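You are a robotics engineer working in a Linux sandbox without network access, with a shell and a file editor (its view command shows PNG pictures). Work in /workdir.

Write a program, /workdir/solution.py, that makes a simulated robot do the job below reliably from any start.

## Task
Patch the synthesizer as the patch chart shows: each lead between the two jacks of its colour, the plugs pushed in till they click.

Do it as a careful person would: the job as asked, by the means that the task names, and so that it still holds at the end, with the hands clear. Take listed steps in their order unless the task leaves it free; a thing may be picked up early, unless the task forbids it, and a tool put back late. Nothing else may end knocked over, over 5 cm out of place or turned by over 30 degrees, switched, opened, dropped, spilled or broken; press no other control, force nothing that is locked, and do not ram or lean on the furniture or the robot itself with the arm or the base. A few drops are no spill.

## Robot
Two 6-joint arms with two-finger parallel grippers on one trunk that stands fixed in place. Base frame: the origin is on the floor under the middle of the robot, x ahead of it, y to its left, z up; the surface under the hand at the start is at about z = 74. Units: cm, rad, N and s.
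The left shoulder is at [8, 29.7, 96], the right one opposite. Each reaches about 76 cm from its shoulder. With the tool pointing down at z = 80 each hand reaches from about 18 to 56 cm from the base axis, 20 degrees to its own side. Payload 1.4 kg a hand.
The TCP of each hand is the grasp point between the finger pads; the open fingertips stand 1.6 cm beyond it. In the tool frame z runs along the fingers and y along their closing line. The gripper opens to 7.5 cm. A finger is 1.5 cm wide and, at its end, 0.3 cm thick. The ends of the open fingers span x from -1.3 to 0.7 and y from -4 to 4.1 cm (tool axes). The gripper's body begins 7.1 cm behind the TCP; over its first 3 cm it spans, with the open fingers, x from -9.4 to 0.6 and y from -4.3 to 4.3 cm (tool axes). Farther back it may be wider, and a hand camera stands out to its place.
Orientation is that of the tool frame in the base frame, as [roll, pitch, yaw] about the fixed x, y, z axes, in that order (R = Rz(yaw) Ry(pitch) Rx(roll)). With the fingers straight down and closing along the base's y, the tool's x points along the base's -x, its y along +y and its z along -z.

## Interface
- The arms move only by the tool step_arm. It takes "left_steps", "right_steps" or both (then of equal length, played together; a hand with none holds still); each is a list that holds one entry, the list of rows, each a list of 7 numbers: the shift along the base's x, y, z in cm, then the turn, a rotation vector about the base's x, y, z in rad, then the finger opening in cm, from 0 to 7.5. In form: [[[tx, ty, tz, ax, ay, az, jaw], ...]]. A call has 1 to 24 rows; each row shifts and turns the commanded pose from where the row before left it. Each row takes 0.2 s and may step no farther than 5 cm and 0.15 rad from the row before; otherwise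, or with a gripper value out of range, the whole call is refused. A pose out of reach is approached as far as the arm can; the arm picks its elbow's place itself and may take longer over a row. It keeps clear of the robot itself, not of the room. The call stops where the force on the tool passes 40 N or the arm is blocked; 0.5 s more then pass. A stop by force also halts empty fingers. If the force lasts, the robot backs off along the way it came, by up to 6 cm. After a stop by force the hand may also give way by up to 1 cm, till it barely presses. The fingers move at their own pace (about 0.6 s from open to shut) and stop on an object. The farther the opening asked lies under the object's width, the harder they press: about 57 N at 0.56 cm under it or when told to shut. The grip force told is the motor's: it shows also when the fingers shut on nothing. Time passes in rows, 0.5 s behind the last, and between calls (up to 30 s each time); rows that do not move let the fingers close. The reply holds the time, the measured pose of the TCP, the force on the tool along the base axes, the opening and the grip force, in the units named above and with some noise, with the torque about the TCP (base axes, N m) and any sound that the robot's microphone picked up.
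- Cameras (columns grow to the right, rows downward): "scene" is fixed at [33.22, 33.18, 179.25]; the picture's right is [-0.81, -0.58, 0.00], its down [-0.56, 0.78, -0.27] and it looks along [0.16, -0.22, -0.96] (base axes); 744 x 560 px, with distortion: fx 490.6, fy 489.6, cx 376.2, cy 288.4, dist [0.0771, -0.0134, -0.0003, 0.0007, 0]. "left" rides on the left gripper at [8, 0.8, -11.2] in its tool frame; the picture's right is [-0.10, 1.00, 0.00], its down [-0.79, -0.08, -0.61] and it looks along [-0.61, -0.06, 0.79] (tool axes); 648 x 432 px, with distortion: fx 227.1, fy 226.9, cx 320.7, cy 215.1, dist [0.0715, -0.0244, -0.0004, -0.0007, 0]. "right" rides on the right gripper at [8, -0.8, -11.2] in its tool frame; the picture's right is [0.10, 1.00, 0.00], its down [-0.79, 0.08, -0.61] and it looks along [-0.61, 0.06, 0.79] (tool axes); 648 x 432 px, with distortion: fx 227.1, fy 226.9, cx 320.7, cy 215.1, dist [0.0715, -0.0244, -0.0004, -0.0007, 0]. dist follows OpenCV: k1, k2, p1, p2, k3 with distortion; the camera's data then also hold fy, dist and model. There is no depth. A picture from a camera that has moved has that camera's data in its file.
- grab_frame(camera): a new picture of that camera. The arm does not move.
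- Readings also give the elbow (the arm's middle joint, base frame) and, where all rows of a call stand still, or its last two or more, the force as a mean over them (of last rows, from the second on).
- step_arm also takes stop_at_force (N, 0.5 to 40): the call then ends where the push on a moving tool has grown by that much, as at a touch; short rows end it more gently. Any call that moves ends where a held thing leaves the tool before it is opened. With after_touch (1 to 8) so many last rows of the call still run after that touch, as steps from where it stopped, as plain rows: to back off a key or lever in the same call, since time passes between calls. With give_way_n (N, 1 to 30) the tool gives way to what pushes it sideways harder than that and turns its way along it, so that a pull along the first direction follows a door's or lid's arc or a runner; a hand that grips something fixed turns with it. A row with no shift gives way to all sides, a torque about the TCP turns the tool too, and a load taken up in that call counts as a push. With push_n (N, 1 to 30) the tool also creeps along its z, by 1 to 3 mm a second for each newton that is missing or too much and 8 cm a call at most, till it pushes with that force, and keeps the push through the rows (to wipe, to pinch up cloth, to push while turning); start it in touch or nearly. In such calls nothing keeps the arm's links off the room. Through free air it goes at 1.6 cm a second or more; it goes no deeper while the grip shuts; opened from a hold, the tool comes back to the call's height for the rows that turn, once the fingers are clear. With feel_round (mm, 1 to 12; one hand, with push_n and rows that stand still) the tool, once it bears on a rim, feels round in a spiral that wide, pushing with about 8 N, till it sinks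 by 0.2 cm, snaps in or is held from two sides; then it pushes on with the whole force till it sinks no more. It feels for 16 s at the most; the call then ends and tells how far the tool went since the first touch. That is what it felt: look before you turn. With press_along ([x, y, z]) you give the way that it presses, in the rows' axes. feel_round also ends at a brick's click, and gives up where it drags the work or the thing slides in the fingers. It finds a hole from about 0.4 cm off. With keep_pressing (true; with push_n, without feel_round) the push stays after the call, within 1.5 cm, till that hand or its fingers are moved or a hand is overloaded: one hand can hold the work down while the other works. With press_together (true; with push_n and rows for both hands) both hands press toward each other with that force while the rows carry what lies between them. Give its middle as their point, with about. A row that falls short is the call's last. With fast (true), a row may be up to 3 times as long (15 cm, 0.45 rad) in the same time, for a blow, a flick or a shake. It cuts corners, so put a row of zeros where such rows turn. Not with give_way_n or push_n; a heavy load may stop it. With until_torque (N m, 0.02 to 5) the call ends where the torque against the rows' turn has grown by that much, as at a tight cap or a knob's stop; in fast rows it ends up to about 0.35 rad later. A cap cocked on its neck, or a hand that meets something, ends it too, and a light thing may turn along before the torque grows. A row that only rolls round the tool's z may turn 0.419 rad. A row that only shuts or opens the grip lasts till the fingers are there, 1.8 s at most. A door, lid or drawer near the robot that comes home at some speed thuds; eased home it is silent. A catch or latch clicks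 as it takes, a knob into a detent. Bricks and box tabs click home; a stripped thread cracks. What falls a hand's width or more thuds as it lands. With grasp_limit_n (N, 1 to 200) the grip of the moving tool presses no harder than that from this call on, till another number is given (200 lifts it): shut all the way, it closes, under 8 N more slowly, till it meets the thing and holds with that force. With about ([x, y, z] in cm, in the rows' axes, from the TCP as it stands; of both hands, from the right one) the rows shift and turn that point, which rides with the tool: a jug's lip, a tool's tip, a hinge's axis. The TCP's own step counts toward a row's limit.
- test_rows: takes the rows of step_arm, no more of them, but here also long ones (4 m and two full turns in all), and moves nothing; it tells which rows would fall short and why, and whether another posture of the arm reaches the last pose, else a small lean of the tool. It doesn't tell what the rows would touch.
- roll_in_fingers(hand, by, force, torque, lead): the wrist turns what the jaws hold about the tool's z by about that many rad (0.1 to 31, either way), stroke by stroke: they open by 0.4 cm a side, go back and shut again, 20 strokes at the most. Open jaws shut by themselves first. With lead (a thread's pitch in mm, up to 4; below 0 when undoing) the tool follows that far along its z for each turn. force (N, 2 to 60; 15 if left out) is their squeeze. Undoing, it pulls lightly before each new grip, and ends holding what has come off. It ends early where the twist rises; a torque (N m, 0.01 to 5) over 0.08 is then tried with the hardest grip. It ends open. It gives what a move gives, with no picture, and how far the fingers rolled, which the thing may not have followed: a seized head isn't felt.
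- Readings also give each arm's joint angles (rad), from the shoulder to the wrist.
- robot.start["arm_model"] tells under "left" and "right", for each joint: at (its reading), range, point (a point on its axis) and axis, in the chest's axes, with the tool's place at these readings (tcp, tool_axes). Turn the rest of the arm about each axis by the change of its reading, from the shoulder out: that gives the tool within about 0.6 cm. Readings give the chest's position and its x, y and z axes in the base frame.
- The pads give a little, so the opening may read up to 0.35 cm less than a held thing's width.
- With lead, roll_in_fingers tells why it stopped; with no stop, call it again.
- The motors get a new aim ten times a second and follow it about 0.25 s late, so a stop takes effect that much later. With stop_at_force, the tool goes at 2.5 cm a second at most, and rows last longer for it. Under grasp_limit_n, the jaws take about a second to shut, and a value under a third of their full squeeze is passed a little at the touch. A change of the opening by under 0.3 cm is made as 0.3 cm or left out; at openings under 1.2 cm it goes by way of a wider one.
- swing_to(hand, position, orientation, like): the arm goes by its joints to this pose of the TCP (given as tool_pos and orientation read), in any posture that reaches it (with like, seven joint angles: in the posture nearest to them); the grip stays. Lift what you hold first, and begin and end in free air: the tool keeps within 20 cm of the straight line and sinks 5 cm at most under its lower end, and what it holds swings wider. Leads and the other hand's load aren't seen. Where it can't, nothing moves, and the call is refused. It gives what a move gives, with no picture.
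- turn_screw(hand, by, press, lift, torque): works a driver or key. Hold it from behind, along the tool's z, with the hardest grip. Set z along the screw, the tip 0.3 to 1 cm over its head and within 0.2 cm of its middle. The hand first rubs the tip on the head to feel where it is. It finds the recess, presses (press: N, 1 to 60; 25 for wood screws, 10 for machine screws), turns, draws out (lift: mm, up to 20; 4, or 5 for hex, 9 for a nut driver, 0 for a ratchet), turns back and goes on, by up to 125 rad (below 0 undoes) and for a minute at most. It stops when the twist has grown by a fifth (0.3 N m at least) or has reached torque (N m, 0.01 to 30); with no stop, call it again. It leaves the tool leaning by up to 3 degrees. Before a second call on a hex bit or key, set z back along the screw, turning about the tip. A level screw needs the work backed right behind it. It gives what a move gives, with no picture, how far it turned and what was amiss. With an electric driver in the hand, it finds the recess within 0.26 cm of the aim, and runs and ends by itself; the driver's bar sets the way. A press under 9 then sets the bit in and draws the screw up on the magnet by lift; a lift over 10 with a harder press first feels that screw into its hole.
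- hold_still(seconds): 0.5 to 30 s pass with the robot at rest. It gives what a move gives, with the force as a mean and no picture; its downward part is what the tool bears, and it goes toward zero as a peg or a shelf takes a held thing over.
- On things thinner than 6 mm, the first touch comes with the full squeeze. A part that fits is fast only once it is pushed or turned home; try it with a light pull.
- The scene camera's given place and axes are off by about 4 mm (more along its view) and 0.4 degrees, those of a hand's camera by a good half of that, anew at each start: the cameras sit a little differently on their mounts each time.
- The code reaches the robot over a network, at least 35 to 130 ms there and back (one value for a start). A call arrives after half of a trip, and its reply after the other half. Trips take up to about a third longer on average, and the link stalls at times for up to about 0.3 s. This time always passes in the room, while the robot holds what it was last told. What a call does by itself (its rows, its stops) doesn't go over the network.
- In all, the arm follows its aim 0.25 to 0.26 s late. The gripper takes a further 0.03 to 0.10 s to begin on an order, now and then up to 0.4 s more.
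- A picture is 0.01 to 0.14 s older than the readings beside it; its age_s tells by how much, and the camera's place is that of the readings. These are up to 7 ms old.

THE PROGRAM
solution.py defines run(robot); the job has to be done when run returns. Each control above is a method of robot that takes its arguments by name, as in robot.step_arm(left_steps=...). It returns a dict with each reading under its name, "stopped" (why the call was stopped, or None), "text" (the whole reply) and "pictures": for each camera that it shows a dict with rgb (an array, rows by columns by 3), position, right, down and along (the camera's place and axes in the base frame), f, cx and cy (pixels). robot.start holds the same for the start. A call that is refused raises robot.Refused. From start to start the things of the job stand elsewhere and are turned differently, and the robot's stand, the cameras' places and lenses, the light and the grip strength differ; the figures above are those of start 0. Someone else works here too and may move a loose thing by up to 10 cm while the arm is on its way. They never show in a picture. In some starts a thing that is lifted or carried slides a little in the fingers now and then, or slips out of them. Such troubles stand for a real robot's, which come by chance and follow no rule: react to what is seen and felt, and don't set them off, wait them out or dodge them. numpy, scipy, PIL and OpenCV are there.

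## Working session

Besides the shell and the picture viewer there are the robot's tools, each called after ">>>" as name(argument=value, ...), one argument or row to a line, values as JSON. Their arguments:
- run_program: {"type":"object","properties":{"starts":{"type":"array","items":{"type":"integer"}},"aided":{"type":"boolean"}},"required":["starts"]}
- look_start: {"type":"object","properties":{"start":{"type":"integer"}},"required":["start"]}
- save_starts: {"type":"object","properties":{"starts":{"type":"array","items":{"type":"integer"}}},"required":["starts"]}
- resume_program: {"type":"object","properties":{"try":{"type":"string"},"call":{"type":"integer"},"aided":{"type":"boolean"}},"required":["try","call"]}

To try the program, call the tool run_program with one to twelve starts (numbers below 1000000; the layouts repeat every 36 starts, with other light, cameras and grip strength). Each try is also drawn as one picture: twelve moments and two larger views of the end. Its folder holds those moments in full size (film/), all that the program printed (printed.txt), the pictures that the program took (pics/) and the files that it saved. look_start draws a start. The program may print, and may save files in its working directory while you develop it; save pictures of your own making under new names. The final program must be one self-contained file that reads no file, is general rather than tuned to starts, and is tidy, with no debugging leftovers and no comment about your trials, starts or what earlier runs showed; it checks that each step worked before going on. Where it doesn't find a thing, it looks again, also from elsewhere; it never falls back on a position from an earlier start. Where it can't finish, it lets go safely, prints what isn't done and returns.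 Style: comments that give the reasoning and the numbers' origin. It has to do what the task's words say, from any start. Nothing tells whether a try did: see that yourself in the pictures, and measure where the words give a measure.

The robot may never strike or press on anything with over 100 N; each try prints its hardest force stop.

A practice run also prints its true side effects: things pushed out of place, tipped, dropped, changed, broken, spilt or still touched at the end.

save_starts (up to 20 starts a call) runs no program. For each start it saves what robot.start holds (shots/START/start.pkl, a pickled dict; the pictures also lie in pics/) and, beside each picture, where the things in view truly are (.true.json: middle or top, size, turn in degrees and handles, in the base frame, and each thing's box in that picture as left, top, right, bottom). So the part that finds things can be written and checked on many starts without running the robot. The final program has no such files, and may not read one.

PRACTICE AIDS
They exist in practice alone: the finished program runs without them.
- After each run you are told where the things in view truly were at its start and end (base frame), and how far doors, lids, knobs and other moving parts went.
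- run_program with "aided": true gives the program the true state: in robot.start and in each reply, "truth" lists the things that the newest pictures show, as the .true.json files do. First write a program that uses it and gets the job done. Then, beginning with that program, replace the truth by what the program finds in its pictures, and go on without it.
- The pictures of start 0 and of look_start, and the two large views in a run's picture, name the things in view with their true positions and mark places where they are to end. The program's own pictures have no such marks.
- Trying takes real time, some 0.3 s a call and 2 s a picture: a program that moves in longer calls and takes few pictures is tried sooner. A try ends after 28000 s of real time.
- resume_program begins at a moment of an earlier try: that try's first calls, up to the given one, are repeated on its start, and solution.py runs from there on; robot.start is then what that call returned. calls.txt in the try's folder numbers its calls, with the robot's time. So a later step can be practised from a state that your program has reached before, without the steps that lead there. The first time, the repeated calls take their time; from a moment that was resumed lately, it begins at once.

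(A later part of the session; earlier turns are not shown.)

>>> run_program(
  starts=[53,56,57,58,59,60,61,62,63,64,85,88],
)

```text
start 53: the program ran to its end; ended at 1275 s after 818 calls; force stops 0; side effects: none; picture: runs/033_start53/film.png
truly, at the start (base frame, cm): red patch lead middle [43.3, -36.8, 74.3]; red plug middle [41.5, -26.8, 74.7], turned -125.0 degrees; red plug middle [45.7, -26.9, 74.7], turned -25.0 degrees; yellow patch lead middle [25.4, 15.2, 74.3]; yellow plug middle [22.1, 5.5, 74.7], turned -32.0 degrees; yellow plug middle [26.3, 5.0, 74.7], turned -87.0 degrees; green patch lead middle [63.5, -37.5, 74.3]; green plug middle [57.6, -29.3, 74.7], turned -5.0 degrees; green plug middle [61.4, -27.6, 74.7], turned -48.0 degrees; blue patch lead middle [36.4, 24.2, 74.3]; blue plug middle [34.4, 14.3, 74.7], turned -78.0 degrees; blue plug middle [38.6, 14.3, 74.7], turned -22.0 degrees; pink patch lead middle [35.6, -36.6, 74.3]; pink plug middle [33.7, -26.6, 74.7], turned -30.0 degrees; pink plug middle [37.9, -26.7, 74.7], turned -26.0 degrees; purple patch lead middle [44.8, 27.8, 74.3]
truly, at the end (base frame, cm): red patch lead middle [40.2, -0.9, 82.0]; red plug middle [43.0, 4.8, 79.8], turned -34.0 degrees; red plug middle [35.1, 0.2, 79.8], turned -159.0 degrees; yellow patch lead middle [39.5, -0.7, 81.8]; yellow plug middle [43.3, -8.4, 79.8], turned -8.0 degrees; yellow plug middle [39.0, 4.7, 79.8], turned 170.0 degrees; green patch lead middle [32.8, -2.7, 82.3]; green plug middle [35.2, -4.2, 79.8], turned 7.0 degrees; green plug middle [35.0, 4.6, 79.8], turned -172.0 degrees; blue patch lead middle [39.6, -4.6, 82.7]; blue plug middle [39.4, -12.9, 79.8], turned -135.0 degrees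; blue plug middle [39.1, 0.3, 79.8], turned -20.0 degrees; pink patch lead middle [40.4, -4.1, 82.9]; pink plug middle [43.2, -4.0, 79.8], turned 143.0 degrees; pink plug middle [43.1, 0.4, 79.8], turned 13.0 degrees; purple patch lead middle [39.8, -5.8, 83.0]
truly, parts that move: synthesizer volume knob turns from 0 (shut) to 270 (open) degrees: 135 at the start, 135 to 135 on the way, 135 at the end; synthesizer rate knob turns from 0 (shut) to 270 (open) degrees: 135 at the start, 135 to 135 on the way, 135 at the end; synthesizer tune knob turns from 0 (shut) to 270 (open) degrees: 135 at the start, 135 to 135 on the way, 135 at the end; synthesizer speed knob turns from 0 (shut) to 270 (open) degrees: 135 at the start, 135 to 135 on the way, 135 at the end; synthesizer decay knob turns from 0 (shut) to 270 (open) degrees: 135 at the start, 135 to 135 on the way, 135 at the end; synthesizer cutoff knob turns from 0 (shut) to 270 (open) degrees: 135 at the start, 135 to 135 on the way, 135 at the end; flat card box left front ear turns from 90 (shut) to 0 (open) degrees: 0 at the start, 0 to 0 on the way, 0 at the end; flat card box left side turns from 90 (shut) to 0 (open) degrees: 0 at the start, 0 to 0 on the way, 0 at the end
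done 1274.8 3966 16 16

start 56: the program ran to its end; ended at 1328 s after 859 calls; force stops 0; side effects: none; picture: runs/033_start56/film.png
truly, at the start (base frame, cm): red patch lead middle [49.3, -42.2, 74.3]; red plug middle [46.1, -32.5, 74.7], turned -94.0 degrees; red plug middle [50.3, -32.1, 74.7], turned -16.0 degrees; yellow patch lead middle [43.3, 24.9, 74.3]; yellow plug middle [38.4, 16.0, 74.7], turned -41.0 degrees; yellow plug middle [42.4, 14.8, 74.7], turned -97.0 degrees; green patch lead middle [56.1, -46.4, 74.3]; green plug middle [54.0, -36.3, 74.7], turned -13.0 degrees; green plug middle [58.2, -36.5, 74.7], turned -60.0 degrees; blue patch lead middle [25.1, 18.0, 74.3]; blue plug middle [28.5, 8.4, 74.7], turned 29.0 degrees; blue plug middle [32.1, 10.6, 74.7], turned 28.0 degrees; pink patch lead middle [39.2, -41.8, 74.5]; pink plug middle [39.8, -31.1, 74.7], turned -11.0 degrees; pink plug middle [42.3, -32.9, 74.7], turned -4.0 degrees; purple patch lead middle [50.0, 22.1, 74.3]
truly, at the end (base frame, cm): red patch lead middle [40.8, -4.3, 82.4]; red plug middle [39.4, -4.0, 79.8], turned 141.0 degrees; red plug middle [47.7, -0.1, 79.8], turned 37.0 degrees; yellow patch lead middle [46.5, -8.2, 82.5]; yellow plug middle [46.8, -13.3, 79.8], turned -54.0 degrees; yellow plug middle [43.7, 0.1, 79.8], turned -124.0 degrees; green patch lead middle [37.4, -5.9, 82.5]; green plug middle [39.1, -8.3, 79.8], turned -167.0 degrees; green plug middle [39.8, 0.4, 79.8], turned 60.0 degrees; blue patch lead middle [43.3, -12.5, 82.3]; blue plug middle [43.4, -4.2, 79.8], turned -65.0 degrees; blue plug middle [42.5, -17.4, 79.8], turned -41.0 degrees; pink patch lead middle [46.0, -10.5, 83.2]; pink plug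 middle [47.4, -4.5, 79.8], turned -65.0 degrees; pink plug middle [47.1, -8.9, 79.8], turned -177.0 degrees; purple patch lead middle [43.6, -16.1, 83.1]
done 1328.0 4016 16 16

start 57: the program ran to its end; ended at 1614 s after 959 calls; force stops 2, the hardest at 40 N; side effects: none; picture: runs/033_start57/film.png
truly, at the start (base frame, cm): red patch lead middle [43.7, -45.6, 74.3]; red plug middle [40.9, -36.6, 74.7], turned -27.0 degrees; red plug middle [45.1, -36.3, 74.7], turned -47.0 degrees; yellow patch lead middle [37.2, 24.7, 74.3]; yellow plug middle [32.6, 15.7, 74.7], turned -40.0 degrees; yellow plug middle [36.6, 14.6, 74.7], turned -96.0 degrees; green patch lead middle [50.9, -47.1, 74.3]; green plug middle [49.9, -36.8, 74.7], turned -24.0 degrees; green plug middle [54.0, -37.9, 74.7], turned -128.0 degrees; blue patch lead middle [23.2, 8.6, 74.3]; blue plug middle [21.1, -1.3, 74.7], turned -79.0 degrees; blue plug middle [25.3, -1.3, 74.7], turned -22.0 degrees; pink patch lead middle [26.4, -30.7, 74.3]; pink plug middle [21.6, -21.6, 74.7], turned -2.0 degrees; pink plug middle [25.7, -20.9, 74.7], turned -13.0 degrees; purple patch lead middle [44.1, 22.0, 74.3]
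truly, at the end (base frame, cm): red patch lead middle [37.1, -3.9, 81.7]; red plug middle [42.4, 0.2, 79.8], turned 73.0 degrees; red plug middle [34.9, -4.9, 79.8], turned 144.0 degrees; yellow patch lead middle [40.3, -4.8, 81.9]; yellow plug middle [38.4, -0.2, 79.8], turned -19.0 degrees; yellow plug middle [43.7, -12.9, 79.8], turned 142.0 degrees; green patch lead middle [32.9, -6.7, 82.6]; green plug middle [35.3, -9.3, 79.8], turned -169.0 degrees; green plug middle [34.4, -0.6, 79.8], turned 95.0 degrees; blue patch lead middle [36.8, -9.5, 83.4]; blue plug middle [40.1, -17.7, 79.8], turned -9.0 degrees; blue plug middle [38.8, -4.5, 79.8], turned 147.0 degrees; pink patch lead middle [41.4, -7.4, 83.6]; pink plug middle [42.8, -4.1, 79.8], turned 22.0 degrees; pink plug middle [43.3, -8.5, 79.8], turned 162.0 degrees; purple patch lead middle [38.2, -15.4, 86.1]
truly, parts that move: synthesizer rate knob turns from 0 (shut) to 270 (open) degrees: 135 at the start, 135 to 135 on the way, 135 at the end; synthesizer tune knob turns from 0 (shut) to 270 (open) degrees: 135 at the start, 135 to 135 on the way, 135 at the end; synthesizer speed knob turns from 0 (shut) to 270 (open) degrees: 135 at the start, 135 to 135 on the way, 135 at the end; synthesizer decay knob turns from 0 (shut) to 270 (open) degrees: 135 at the start, 135 to 135 on the way, 135 at the end; synthesizer volume knob turns from 0 (shut) to 270 (open) degrees: 135 at the start, 135 to 135 on the way, 135 at the end; synthesizer cutoff knob turns from 0 (shut) to 270 (open) degrees: 135 at the start, 135 to 135 on the way, 135 at the end
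done 1613.7 4041 16 16

start 58: the program ran to its end; ended at 1334 s after 829 calls; force stops 1, the hardest at 40 N; side effects: none; picture: runs/033_start58/film.png
truly, at the start (base frame, cm): red patch lead middle [48.2, -37.7, 74.3]; red plug middle [45.3, -27.9, 74.7], turned -119.0 degrees; red plug middle [49.5, -27.6, 74.7], turned -19.0 degrees; yellow patch lead middle [30.7, 17.2, 74.3]; yellow plug middle [28.5, 7.3, 74.7], turned -25.0 degrees; yellow plug middle [32.7, 7.3, 74.7], turned -98.0 degrees; green patch lead middle [61.7, -40.7, 74.3]; green plug middle [55.6, -32.6, 74.7], turned -4.0 degrees; green plug middle [59.4, -30.8, 74.7], turned -47.0 degrees; blue patch lead middle [31.7, 26.4, 74.4]; blue plug middle [29.9, 16.4, 74.7], turned 146.0 degrees; blue plug middle [34.1, 16.5, 74.7], turned -151.0 degrees; pink patch lead middle [28.1, -24.7, 74.3]; pink plug middle [27.9, -14.5, 74.7], turned -40.0 degrees; pink plug middle [32.0, -15.3, 74.7], turned -35.0 degrees; purple patch lead middle [41.9, 27.3, 74.3]
truly, at the end (base frame, cm): red patch lead middle [46.5, -0.6, 83.0]; red plug middle [51.6, 5.5, 79.8], turned -33.0 degrees; red plug middle [43.2, 1.8, 79.8], turned -173.0 degrees; yellow patch lead middle [47.0, 0.5, 82.8]; yellow plug middle [50.5, -7.7, 79.8], turned -14.0 degrees; yellow plug middle [47.6, 5.9, 79.8], turned 171.0 degrees; green patch lead middle [41.2, -0.2, 82.4]; green plug middle [42.9, -2.5, 79.8], turned 175.0 degrees; green plug middle [43.6, 6.2, 79.8], turned 46.0 degrees; blue patch lead middle [45.6, -6.8, 82.6]; blue plug middle [46.1, -11.7, 79.8], turned -75.0 degrees; blue plug middle [47.2, 1.5, 79.8], turned -117.0 degrees; pink patch lead middle [46.8, -1.1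, 84.3]; pink plug middle [51.2, 1.1, 79.8], turned 173.0 degrees; pink plug middle [50.8, -3.3, 79.8], turned 21.0 degrees; purple patch lead middle [46.7, -8.9, 83.7]
done 1333.9 3898 16 16

start 59: the program ran to its end; ended at 1207 s after 795 calls; force stops 0; side effects: none; picture: runs/033_start59/film.png
truly, at the start (base frame, cm): red patch lead middle [51.9, -32.3, 74.3]; red plug middle [51.3, -22.1, 74.7], turned -133.0 degrees; red plug middle [55.5, -22.7, 74.7], turned -35.0 degrees; yellow patch lead middle [42.2, 35.6, 74.3]; yellow plug middle [43.0, 25.4, 74.7], turned -11.0 degrees; yellow plug middle [47.1, 26.6, 74.7], turned -62.0 degrees; green patch lead middle [59.6, -31.6, 74.3]; green plug middle [60.8, -21.6, 74.7], turned -47.0 degrees; green plug middle [64.8, -22.9, 74.7], turned -57.0 degrees; blue patch lead middle [33.4, 34.2, 74.3]; blue plug middle [31.3, 24.3, 74.7], turned -79.0 degrees; blue plug middle [35.5, 24.3, 74.7], turned -22.0 degrees; pink patch lead middle [44.8, -33.4, 74.3]; pink plug middle [41.8, -23.7, 74.7], turned -22.0 degrees; pink plug middle [45.9, -23.3, 74.7], turned -25.0 degrees; purple patch lead middle [54.6, 30.3, 74.3]
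truly, at the end (base frame, cm): red patch lead middle [44.6, 11.4, 85.6]; red plug middle [42.9, 5.7, 79.8], turned 89.0 degrees; red plug middle [51.1, 9.7, 79.8], turned -32.0 degrees; yellow patch lead middle [47.8, 5.0, 82.1]; yellow plug middle [50.4, -3.5, 79.8], turned -117.0 degrees; yellow plug middle [47.1, 9.9, 79.8], turned -14.0 degrees; green patch lead middle [39.4, 5.0, 82.5]; green plug middle [42.6, 1.3, 79.8], turned -170.0 degrees; green plug middle [43.1, 10.1, 79.8], turned -1.0 degrees; blue patch lead middle [44.5, 1.3, 83.7]; blue plug middle [46.9, 5.5, 79.8], turned -16.0 degrees; blue plug middle [46.1, -7.7, 79.8], turned 149.0 degrees; pink patch lead middle [48.5, -0.4, 83.8]; pink plug middle [50.9, 5.3, 79.8], turned -45.0 degrees; pink plug middle [50.7, 0.9, 79.8], turned 145.0 degrees; purple patch lead middle [49.3, -0.6, 82.6]
done 1207.0 3588 16 16

start 60: the program ran to its end; ended at 1282 s after 843 calls; force stops 0; side effects: none; picture: runs/033_start60/film.png
truly, at the start (base frame, cm): red patch lead middle [46.8, -40.6, 74.3]; red plug middle [46.8, -30.4, 74.7], turned -135.0 degrees; red plug middle [50.9, -31.3, 74.7], turned -36.0 degrees; yellow patch lead middle [41.7, 29.7, 74.3]; yellow plug middle [37.6, 20.4, 74.7], turned -36.0 degrees; yellow plug middle [41.7, 19.5, 74.7], turned -92.0 degrees; green patch lead middle [60.4, -33.4, 74.3]; green plug middle [58.5, -23.4, 74.7], turned -30.0 degrees; green plug middle [62.7, -23.5, 74.7], turned -73.0 degrees; blue patch lead middle [29.1, 25.5, 74.3]; blue plug middle [28.9, 15.4, 74.7], turned -68.0 degrees; blue plug middle [33.0, 16.1, 74.7], turned -11.0 degrees; pink patch lead middle [37.2, -37.9, 74.3]; pink plug middle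 [37.9, -27.8, 74.7], turned -45.0 degrees; pink plug middle [41.9, -28.9, 74.7], turned -40.0 degrees; purple patch lead middle [48.0, 25.2, 74.3]
truly, at the end (base frame, cm): red patch lead middle [41.7, 0.4, 82.2]; red plug middle [37.9, 0.6, 79.8], turned -159.0 degrees; red plug middle [45.7, 5.4, 79.8], turned 28.0 degrees; yellow patch lead middle [42.9, 0.7, 81.9]; yellow plug middle [46.3, -7.8, 79.8], turned -150.0 degrees; yellow plug middle [41.7, 5.2, 79.8], turned -22.0 degrees; green patch lead middle [35.8, -1.3, 82.4]; green plug middle [38.1, -3.8, 79.8], turned -176.0 degrees; green plug middle [37.7, 5.0, 79.8], turned 26.0 degrees; blue patch lead middle [42.4, -3.7, 82.8]; blue plug middle [41.9, 0.8, 79.8], turned 164.0 degrees; blue plug middle [42.5, -12.4, 79.8], turned -18.0 degrees; pink patch lead middle [43.2, -3.4, 83.2]; pink plug middle [46.1, -3.4, 79.8], turned 165.0 degrees; pink plug middle [45.9, 1.0, 79.8], turned 8.0 degrees; purple patch lead middle [42.7, -5.7, 83.0]
done 1282.0 4035 16 16

start 61: the program ran to its end; ended at 1288 s after 835 calls; force stops 0; side effects: none; picture: runs/033_start61/film.png
truly, at the start (base frame, cm): red patch lead middle [44.0, -44.4, 74.3]; red plug middle [41.6, -34.8, 74.7], turned -13.0 degrees; red plug middle [45.8, -34.4, 74.7], turned -7.0 degrees; yellow patch lead middle [34.5, 20.8, 74.3]; yellow plug middle [31.4, 11.1, 74.7], turned -31.0 degrees; yellow plug middle [35.6, 10.7, 74.7], turned -86.0 degrees; green patch lead middle [54.3, -42.3, 74.3]; green plug middle [50.2, -33.1, 74.7], turned -17.0 degrees; green plug middle [54.3, -32.2, 74.7], turned -60.0 degrees; blue patch lead middle [22.6, 15.5, 74.3]; blue plug middle [21.1, 5.5, 74.7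], turned -75.0 degrees; blue plug middle [25.3, 5.7, 74.7], turned -18.0 degrees; pink patch lead middle [35.2, -41.8, 74.3]; pink plug middle [31.8, -32.2, 74.7], turned -22.0 degrees; pink plug middle [36.0, -31.6, 74.7], turned -17.0 degrees; purple patch lead middle [41.5, 24.5, 74.3]
truly, at the end (base frame, cm): red patch lead middle [39.9, -5.4, 81.8]; red plug middle [36.2, -5.1, 79.8], turned -121.0 degrees; red plug middle [43.9, -0.2, 79.8], turned -33.0 degrees; yellow patch lead middle [42.0, -4.8, 82.2]; yellow plug middle [44.7, -13.4, 79.8], turned -125.0 degrees; yellow plug middle [39.9, -0.5, 79.8], turned -66.0 degrees; green patch lead middle [34.2, -7.0, 82.4]; green plug middle [36.5, -9.5, 79.8], turned -168.0 degrees; green plug middle [35.9, -0.7, 79.8], turned 44.0 degrees; blue patch lead middle [38.2, -9.9, 83.3]; blue plug middle [41.0, -18.0, 79.8], turned -6.0 degrees; blue plug middle [40.2, -4.9, 79.8], turned 145.0 degrees; pink patch lead middle [40.9, -7.2, 84.8]; pink plug middle [44.4, -9.0, 79.8], turned 180.0 degrees; pink plug middle [44.2, -4.6, 79.8], turned 32.0 degrees; purple patch lead middle [38.2, -15.0, 83.3]
done 1288.0 3713 16 16

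start 62: the program ran to its end; ended at 1482 s after 883 calls; force stops 0; side effects: none; picture: runs/033_start62/film.png
truly, at the start (base frame, cm): red patch lead middle [53.6, -45.8, 74.3]; red plug middle [50.8, -36.6, 74.7], turned -20.0 degrees; red plug middle [55.0, -36.6, 74.7], turned -70.0 degrees; yellow patch lead middle [43.6, 22.0, 74.3]; yellow plug middle [43.0, 11.8, 74.7], turned -23.0 degrees; yellow plug middle [47.1, 12.4, 74.7], turned -94.0 degrees; green patch lead middle [63.9, -37.3, 74.3]; green plug middle [62.0, -27.4, 74.7], turned -31.0 degrees; green plug middle [66.2, -27.4, 74.7], turned -73.0 degrees; blue patch lead middle [37.2, 21.3, 74.3]; blue plug middle [33.8, 11.7, 74.7], turned -86.0 degrees; blue plug middle [38.0, 11.2, 74.7], turned -28.0 degrees; pink patch lead middle [46.5, -43.8, 74.3]; pink plug middle [42.6, -34.4, 74.7], turned -24.0 degrees; pink plug middle [46.8, -33.6, 74.7], turned -14.0 degrees; purple patch lead middle [57.2, 24.7, 74.3]
truly, at the end (base frame, cm): red patch lead middle [44.2, -3.7, 82.1]; red plug middle [41.5, -3.3, 79.8], turned -168.0 degrees; red plug middle [49.2, 1.6, 79.8], turned 6.0 degrees; yellow patch lead middle [47.3, -5.6, 82.9]; yellow plug middle [50.1, -11.6, 79.8], turned 40.0 degrees; yellow plug middle [45.2, 1.3, 79.8], turned 22.0 degrees; green patch lead middle [38.6, -5.0, 83.4]; green plug middle [41.8, -7.7, 79.8], turned -149.0 degrees; green plug middle [41.2, 1.0, 79.8], turned -23.0 degrees; blue patch lead middle [45.0, -11.5, 83.4]; blue plug middle [46.4, -16.2, 79.8], turned -64.0 degrees; blue plug middle [45.5, -3.1, 79.8], turned -122.0 degrees; pink patch lead middle [47.1, -7.5, 82.7]; pink plug middle [49.5, -2.8,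 79.8], turned -32.0 degrees; pink plug middle [49.8, -7.2, 79.8], turned 154.0 degrees; purple patch lead middle [44.7, -13.4, 84.2]
done 1482.3 4216 16 16

start 63: the program ran to its end; ended at 1260 s after 834 calls; force stops 0; side effects: none; picture: runs/033_start63/film.png
truly, at the start (base frame, cm): red patch lead middle [41.2, -32.5, 74.3]; red plug middle [41.7, -22.2, 74.7], turned -174.0 degrees; red plug middle [45.7, -23.4, 74.7], turned -40.0 degrees; yellow patch lead middle [31.9, 30.9, 74.3]; yellow plug middle [32.3, 20.8, 74.7], turned -10.0 degrees; yellow plug middle [36.4, 21.8, 74.7], turned -66.0 degrees; green patch lead middle [52.0, -35.1, 74.3]; green plug middle [52.6, -25.0, 74.7], turned -44.0 degrees; green plug middle [56.6, -26.0, 74.7], turned -87.0 degrees; blue patch lead middle [23.9, 33.6, 74.3]; blue plug middle [23.4, 23.4, 74.7], turned -69.0 degrees; blue plug middle [27.6, 24.1, 74.7], turned -12.0 degrees; pink patch lead middle [36.1, -34.7, 74.5]; pink plug middle [32.2, -25.3, 74.7], turned -167.0 degrees; pink plug middle [36.0, -24.7, 74.7], turned -168.0 degrees; purple patch lead middle [44.4, 34.3, 74.3]
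truly, at the end (base frame, cm): red patch lead middle [35.3, 3.7, 82.9]; red plug middle [38.9, 10.5, 79.8], turned -62.0 degrees; red plug middle [31.4, 5.2, 79.8], turned -139.0 degrees; yellow patch lead middle [36.3, 5.6, 82.1]; yellow plug middle [40.3, -2.7, 79.8], turned -127.0 degrees; yellow plug middle [34.9, 10.0, 79.8], turned -22.0 degrees; green patch lead middle [29.6, 3.4, 81.9]; green plug middle [30.9, 9.6, 79.8], turned -41.0 degrees; green plug middle [31.9, 0.9, 79.8], turned -145.0 degrees; blue patch lead middle [35.4, 1.0, 82.7]; blue plug middle [36.8, -7.4, 79.8], turned -115.0 degrees; blue plug middle [35.4, 5.7, 79.8], turned -35.0 degrees; pink patch lead middle [37.1, 1.2, 83.4]; pink plug middle [39.9, 1.7, 79.9], turned -170.0 degrees; pink plug middle [39.3, 6.1, 79.8], turned 38.0 degrees; purple patch lead middle [35.1, -2.5, 84.7]
done 1259.9 3829 16 16

start 64: the program ran to its end; ended at 1307 s after 884 calls; force stops 0; side effects: none; picture: runs/033_start64/film.png
truly, at the start (base frame, cm): red patch lead middle [49.0, -26.7, 74.3]; red plug middle [45.6, -17.1, 74.7], turned -116.0 degrees; red plug middle [49.8, -16.6, 74.7], turned -17.0 degrees; yellow patch lead middle [38.6, 39.0, 74.3]; yellow plug middle [36.2, 29.2, 74.7], turned -27.0 degrees; yellow plug middle [40.4, 29.0, 74.7], turned -83.0 degrees; green patch lead middle [58.9, -28.4, 74.3]; green plug middle [57.6, -18.4, 74.7], turned -34.0 degrees; green plug middle [61.8, -18.7, 74.7], turned -77.0 degrees; blue patch lead middle [26.7, 29.4, 74.3]; blue plug middle [26.9, 19.3, 74.7], turned -52.0 degrees; blue plug middle [31.0, 20.2, 74.7], turned -8.0 degrees; pink patch lead middle [39.0, -30.3, 74.3]; pink plug middle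 [37.2, -20.2, 74.7], turned -25.0 degrees; pink plug middle [41.4, -20.7, 74.7], turned -129.0 degrees; purple patch lead middle [48.3, 38.9, 74.3]
truly, at the end (base frame, cm): red patch lead middle [39.9, 16.4, 86.1]; red plug middle [39.2, 10.5, 79.8], turned 103.0 degrees; red plug middle [46.4, 16.0, 79.8], turned -32.0 degrees; yellow patch lead middle [43.3, 10.4, 82.6]; yellow plug middle [42.4, 15.4, 79.8], turned 5.0 degrees; yellow plug middle [48.4, 3.0, 79.8], turned 150.0 degrees; green patch lead middle [36.8, 8.9, 81.5]; green plug middle [39.8, 6.1, 79.8], turned -160.0 degrees; green plug middle [38.5, 14.8, 79.8], turned 20.0 degrees; blue patch lead middle [44.3, 6.6, 82.7]; blue plug middle [43.1, 11.1, 79.8], turned 171.0 degrees; blue plug middle [45.1, -2.0, 79.8], turned -5.0 degrees; pink patch lead middle [44.9, 9.6, 84.5]; pink plug middle [47.7, 7.3, 79.8], turned -75.0 degrees; pink plug middle [47.1, 11.7, 79.8], turned 156.0 degrees; purple patch lead middle [47.1, 6.2, 84.3]
done 1306.9 3982 16 16

start 85: the program ran to its end; ended at 1251 s after 832 calls; force stops 0; side effects: none; picture: runs/033_start85/film.png
truly, at the start (base frame, cm): red patch lead middle [38.5, -49.7, 74.3]; red plug middle [35.9, -40.1, 74.7], turned -28.0 degrees; red plug middle [40.1, -40.0, 74.7], turned -60.0 degrees; yellow patch lead middle [29.2, 21.1, 74.3]; yellow plug middle [28.3, 10.9, 74.7], turned -147.0 degrees; yellow plug middle [32.5, 11.5, 74.7], turned -36.0 degrees; green patch lead middle [46.1, -51.0, 74.3]; green plug middle [45.2, -40.7, 74.7], turned -23.0 degrees; green plug middle [49.3, -41.7, 74.7], turned -114.0 degrees; blue patch lead middle [24.3, 14.1, 74.3]; blue plug middle [18.7, 6.0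, 74.7], turned -113.0 degrees; blue plug middle [22.4, 4.0, 74.7], turned -37.0 degrees; pink patch lead middle [26.5, -48.1, 74.3]; pink plug middle [27.1, -37.9, 74.7], turned -34.0 degrees; pink plug middle [31.2, -39.1, 74.7], turned -46.0 degrees; purple patch lead middle [39.1, 17.2, 74.3]
truly, at the end (base frame, cm): red patch lead middle [36.6, -9.9, 82.4]; red plug middle [34.1, -9.5, 79.9], turned -172.0 degrees; red plug middle [41.9, -4.6, 79.8], turned 8.0 degrees; yellow patch lead middle [39.6, -13.2, 82.7]; yellow plug middle [37.9, -4.8, 79.8], turned -77.0 degrees; yellow plug middle [42.7, -17.8, 79.8], turned -33.0 degrees; green patch lead middle [34.1, -11.8, 82.4]; green plug middle [33.9, -5.1, 79.9], turned 32.0 degrees; green plug middle [34.4, -13.9, 80.1], turned 141.0 degrees; blue patch lead middle [36.7, -17.1, 82.3]; blue plug middle [38.1, -9.2, 79.8], turned -70.0 degrees; blue plug middle [39.0, -22.4, 79.9], turned -44.0 degrees; pink patch lead middle [39.0, -13.0, 84.7]; pink plug middle [42.4, -13.4, 79.8], turned -176.0 degrees; pink plug middle [42.1, -9.0, 79.8], turned 20.0 degrees; purple patch lead middle [38.3, -17.3, 83.6]
done 1250.5 3859 16 16

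start 88: the program ran to its end; ended at 1477 s after 1026 calls; force stops 0; side effects: none; picture: runs/033_start88/film.png
truly, at the start (base frame, cm): red patch lead middle [53.6, -34.4, 74.3]; red plug middle [50.9, -24.7, 74.7], turned -20.0 degrees; red plug middle [55.1, -24.5, 74.7], turned -27.0 degrees; yellow patch lead middle [42.9, 29.7, 74.3]; yellow plug middle [41.3, 19.7, 74.7], turned -22.0 degrees; yellow plug middle [45.4, 19.9, 74.7], turned -78.0 degrees; green patch lead middle [60.8, -35.9, 74.3]; green plug middle [60.6, -25.5, 74.7], turned -32.0 degrees; green plug middle [64.4, -27.1, 74.7], turned -157.0 degrees; blue patch lead middle [34.6, 23.7, 74.3]; blue plug middle [32.3, 13.9, 74.7], turned -80.0 degrees; blue plug middle [36.5, 13.8, 74.7], turned -23.0 degrees; pink patch lead middle [43.7, -33.8, 74.3]; pink plug middle [42.9, -23.6, 74.7], turned -37.0 degrees; pink plug middle [47.0, -24.2, 74.7], turned -32.0 degrees; purple patch lead middle [52.9, 30.8, 74.3]
truly, at the end (base frame, cm): red patch lead middle [43.0, 9.5, 85.7]; red plug middle [42.2, 3.6, 79.8], turned 162.0 degrees; red plug middle [49.6, 9.0, 79.8], turned -78.0 degrees; yellow patch lead middle [47.2, 4.0, 81.9]; yellow plug middle [51.4, -4.1, 79.8], turned -99.0 degrees; yellow plug middle [45.6, 8.5, 79.8], turned -3.0 degrees; green patch lead middle [39.3, 2.1, 83.6]; green plug middle [42.8, -0.7, 79.8], turned -160.0 degrees; green plug middle [41.7, 8.0, 79.8], turned 111.0 degrees; blue patch lead middle [48.4, -0.8, 82.4]; blue plug middle [46.2, 4.1, 79.8], turned 174.0 degrees; blue plug middle [48.0, -8.9, 79.8], turned 1.0 degrees; pink patch lead middle [46.9, 2.0, 84.2]; pink plug middle [50.8, 0.3, 79.8], turned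 123.0 degrees; pink plug middle [50.2, 4.7, 79.8], turned 23.0 degrees; purple patch lead middle [49.3, -1.7, 82.4]
done 1476.5 5025 16 16
```

```bash
cd /workdir && ls && cat ev.sh && cat build.sh && cat mkdev.sh && wc -l src/*.py core.py harness.py solution.py
```

```text
__pycache__
build.sh
cal0.pkl
cal1.pkl
cal10.pkl
cal11.pkl
cal17.pkl
cal2.pkl
cal21.pkl
cal3.pkl
cal30.pkl
cal34.pkl
cal4.pkl
cal5.pkl
cal6.pkl
cal7.pkl
cal8.pkl
cal9.pkl
core.py
crop.py
data
dbg.py
dev.py
dry.py
e1.py
e2.py
e3.py
ed.py
ev.sh
exp1.py
harness.py
hov.py
ins.py
lg.sh
mk_take.py
mkdev.sh
old
pics
pp.py
runs
seg.sh
sheet.py
shots
show.py
solution.py
src
start0
synths.pkl
t10.py
t11.py
t12.py
t13.py
t14.py
t15.py
t3.py
t6.py
t7.py
t8.py
t9.py
v
w1.py
w10.py
w11.py
w2.py
w3.py
w4.py
w5.py
w6.py
w7.py
w8.py
w9.py
x1.py
x2.py
x3.py
x4.py
x5.py
x6.py
x7.py
x8.py
x9.py
y1.py
y10.py
y11.py
y12.py
y2.py
y3.py
y4.py
y5.py
y6.py
y7.py
y8.py
y9.py
z1.py
z10.py
z11.py
z12.py
z13.py
z14.py
z15.py
z2.py
z3.py
z4.py
z5.py
z6.py
z7.py
z8.py
z9.py
zs.py
zz.py
#!/bin/bash
# events only
for d in "$@"; do echo -n "== ${d##*start}"
grep -E "^STATE|lead:|come out|^PECK|^FORCED t|^pushed|^caught|^inspected|stopped': '[^s]|force on|heard': '[^s]|out of reach|not done|^stopped|again" $d/log.txt | awk '/^STATE/{if($2!=c){printf "\n[%s #%s t%d] ",substr($2,1,3),$3,$(NF-2)}; c=$2; n=$3; next} /^caught/{if($2<0.45)printf "c%s ",$2; next} /^PECK snap/{printf "S "; next} /^PECK/{printf "p"; next} /^  #/{s=$0; sub(/.*(stopped|heard|out of reach)/,"",s); match($0,/(heard|stopped|out of reach).*/); printf "<%s %s> ",$1,substr($0,RSTART,70); next} {s=$0; gsub(/ +/," ",s); printf "<#%s %s> ",n,substr(s,1,70)}'; echo; done
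#!/bin/bash
cd /workdir; cat src/[a-z]_*.py > core.py; python3 -m py_compile core.py
#!/bin/bash
cd /workdir; ./build.sh; cat core.py harness.py > solution.py; python3 -m py_compile solution.py; python3 -m pyflakes core.py 2>/dev/null
   200 src/a_geom.py
   182 src/b_panel.py
   224 src/c_plug.py
    84 src/d_chart.py
    94 src/d_table.py
   184 src/e_rig.py
   126 src/f_calib.py
   223 src/g_plan.py
   718 src/h_job.py
  2035 core.py
    52 harness.py
  2087 solution.py
  6209 total
```

```bash
cd /workdir && ./ev.sh runs/033_start* | cut -c1-170 | head -200
```

```text
== 53
[gre #34 t70] pS pS 
[ora #119 t201] pS pS 
[red #210 t338] pS pS 
[blu #299 t472] pS pS 
[whi #389 t609] pS pppp<#469 pushed again> 
[yel #502 t782] pS pS 
[pur #590 t915] pS pS 
[pin #685 t1058] pS pp<#768 pushed again> 
[end #795 t1238] 
== 56
[gre #31 t59] pS pS 
[ora #118 t184] pS pS 
[red #225 t361] pS pp<#299 pushed again> 
[blu #322 t506] pS pS 
[whi #411 t638] pS pp<#486 pushed again> 
[yel #508 t784] pS pS 
[pur #600 t921] pS pS 
[pin #707 t1078] <#707 pink lead: the fingers missed the barrel> <#720 pink lead: the fingers missed the barrel> pS pS 
[end #836 t1293] 
== 57
[gre #31 t60] ppS pS 
[ora #125 t198] pS pS 
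[red #215 t338] c0.43 pS ppS 
[blu #314 t493] ppS pS 
[whi #408 t633] <#408 white lead: no plug is to be seen within reach> <#431 white lead: no plug is to be seen within reach> <#453 white lead: no plug is to be seen within
[yel #648 t1140] pS pS 
[pur #738 t1275] pS pS 
[pin #842 t1435] ppS pS 
[end #936 t1576] 
== 58
[gre #31 t63] pS p<#118 stopped': 'stopped in row 2 (right hand): the force on the tool passed> S 
[ora #121 t199] pS pS 
[red #209 t334] pS pS 
[blu #293 t465] <#293 blue lead: the plug is not where it was seen> <#302 blue lead: the plug is not where it was seen> pS pS 
[whi #404 t643] c0.42 pS pS 
[yel #499 t801] pS pS 
[pur #589 t939] ppS pS 
[pin #704 t1119] pS pS 
[end #806 t1296] 
== 59
[gre #32 t62] pS pS 
[ora #117 t188] pS pS 
[red #204 t321] pS pS 
[blu #306 t477] pS pS 
[whi #394 t609] pS pS 
[yel #482 t741] pS pS 
[pur #569 t871] pS pS 
[pin #658 t1004] ppS pppS 
[end #773 t1170] 
== 60
[gre #31 t61] pS pS 
[ora #116 t189] pS pS 
[red #204 t325] ppS pS 
[blu #300 t467] pS pS 
[whi #394 t616] pS pppS 
[yel #499 t767] pS pS 
[pur #588 t903] pS pp<#664 pushed again> 
[pin #687 t1055] ppS pppppS 
[end #820 t1245] 
== 61
[gre #31 t60] pS pS 
[ora #113 t183] pS pS 
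[red #221 t354] ppS pS 
[blu #321 t508] <#327 out of reach, approached as fa': "row 3 (row 3: the arm would meet the> <#321 blue lead: a move fell short (out of reach)> pS pS 
[whi #417 t657] ppS pS 
[yel #509 t794] ppS pp<#588 pushed again> 
[pur #610 t945] ppS pS 
[pin #707 t1096] pppS pS 
[end #812 t1250] 
== 62
[gre #31 t60] pS pS 
[ora #117 t185] pS pS 
[red #234 t390] pS pS 
[blu #319 t518] pS pS 
[whi #423 t710] pS pS 
[yel #512 t845] pS pS 
[pur #639 t1101] pS pS 
[pin #750 t1280] pS pppS 
[end #860 t1445] 
== 63
[gre #30 t62] pS pS 
[ora #116 t190] pS pS 
[red #207 t332] pS pS 
[blu #304 t486] ppS ppS 
[whi #407 t632] pS pS 
[yel #494 t763] ppS ppS 
[pur #598 t910] ppS pS 
[pin #696 t1054] ppS pppS 
[end #811 t1222] 
== 64
[gre #31 t61] pS pS 
[ora #118 t192] pS ppS 
[red #213 t328] pS pS 
[blu #318 t483] pS pS 
[whi #410 t628] pS ppppp<#489 pushed again> 
[yel #533 t798] pS pS 
[pur #623 t930] pS pS 
[pin #711 t1060] ppppppS pS 
[end #861 t1271] 
== 85
[gre #30 t56] pS pS 
[ora #114 t178] pS pS 
[red #209 t331] pS pppS 
[blu #315 t486] pS pS 
[whi #406 t623] <#411 out of reach, approached as f': "row 3 (row 3: the arm would meet the > <#406 white lead: a move fell short (out of reach)> pS pppS 
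[yel #522 t794] pS pS 
[pur #611 t925] pppS pS 
[pin #719 t1078] pS pS 
[end #809 t1213] <#825 out of reach, approached as f': "row 8 (row 8: the arm would meet the > 
== 88
[gre #32 t63] pS pS 
[ora #120 t192] ppppS pS 
[red #231 t345] <#262 red lead: the plug hangs out of reach> pS pS 
[blu #346 t516] pS ppS 
[whi #446 t664] ppS pppppppS 
[yel #590 t856] pS ppppS 
[pur #698 t1002] ppS ppS 
[pin #807 t1164] pS ppp<#883 pushed again> pppppp<#883 pink lead: the plug does not click into LFO SINE> <#976 inspected 1.09 [1.88 0.25 5.27] [2.11 0.18 5.02] [0.43 0.03
[end #1003 t1439] 
```

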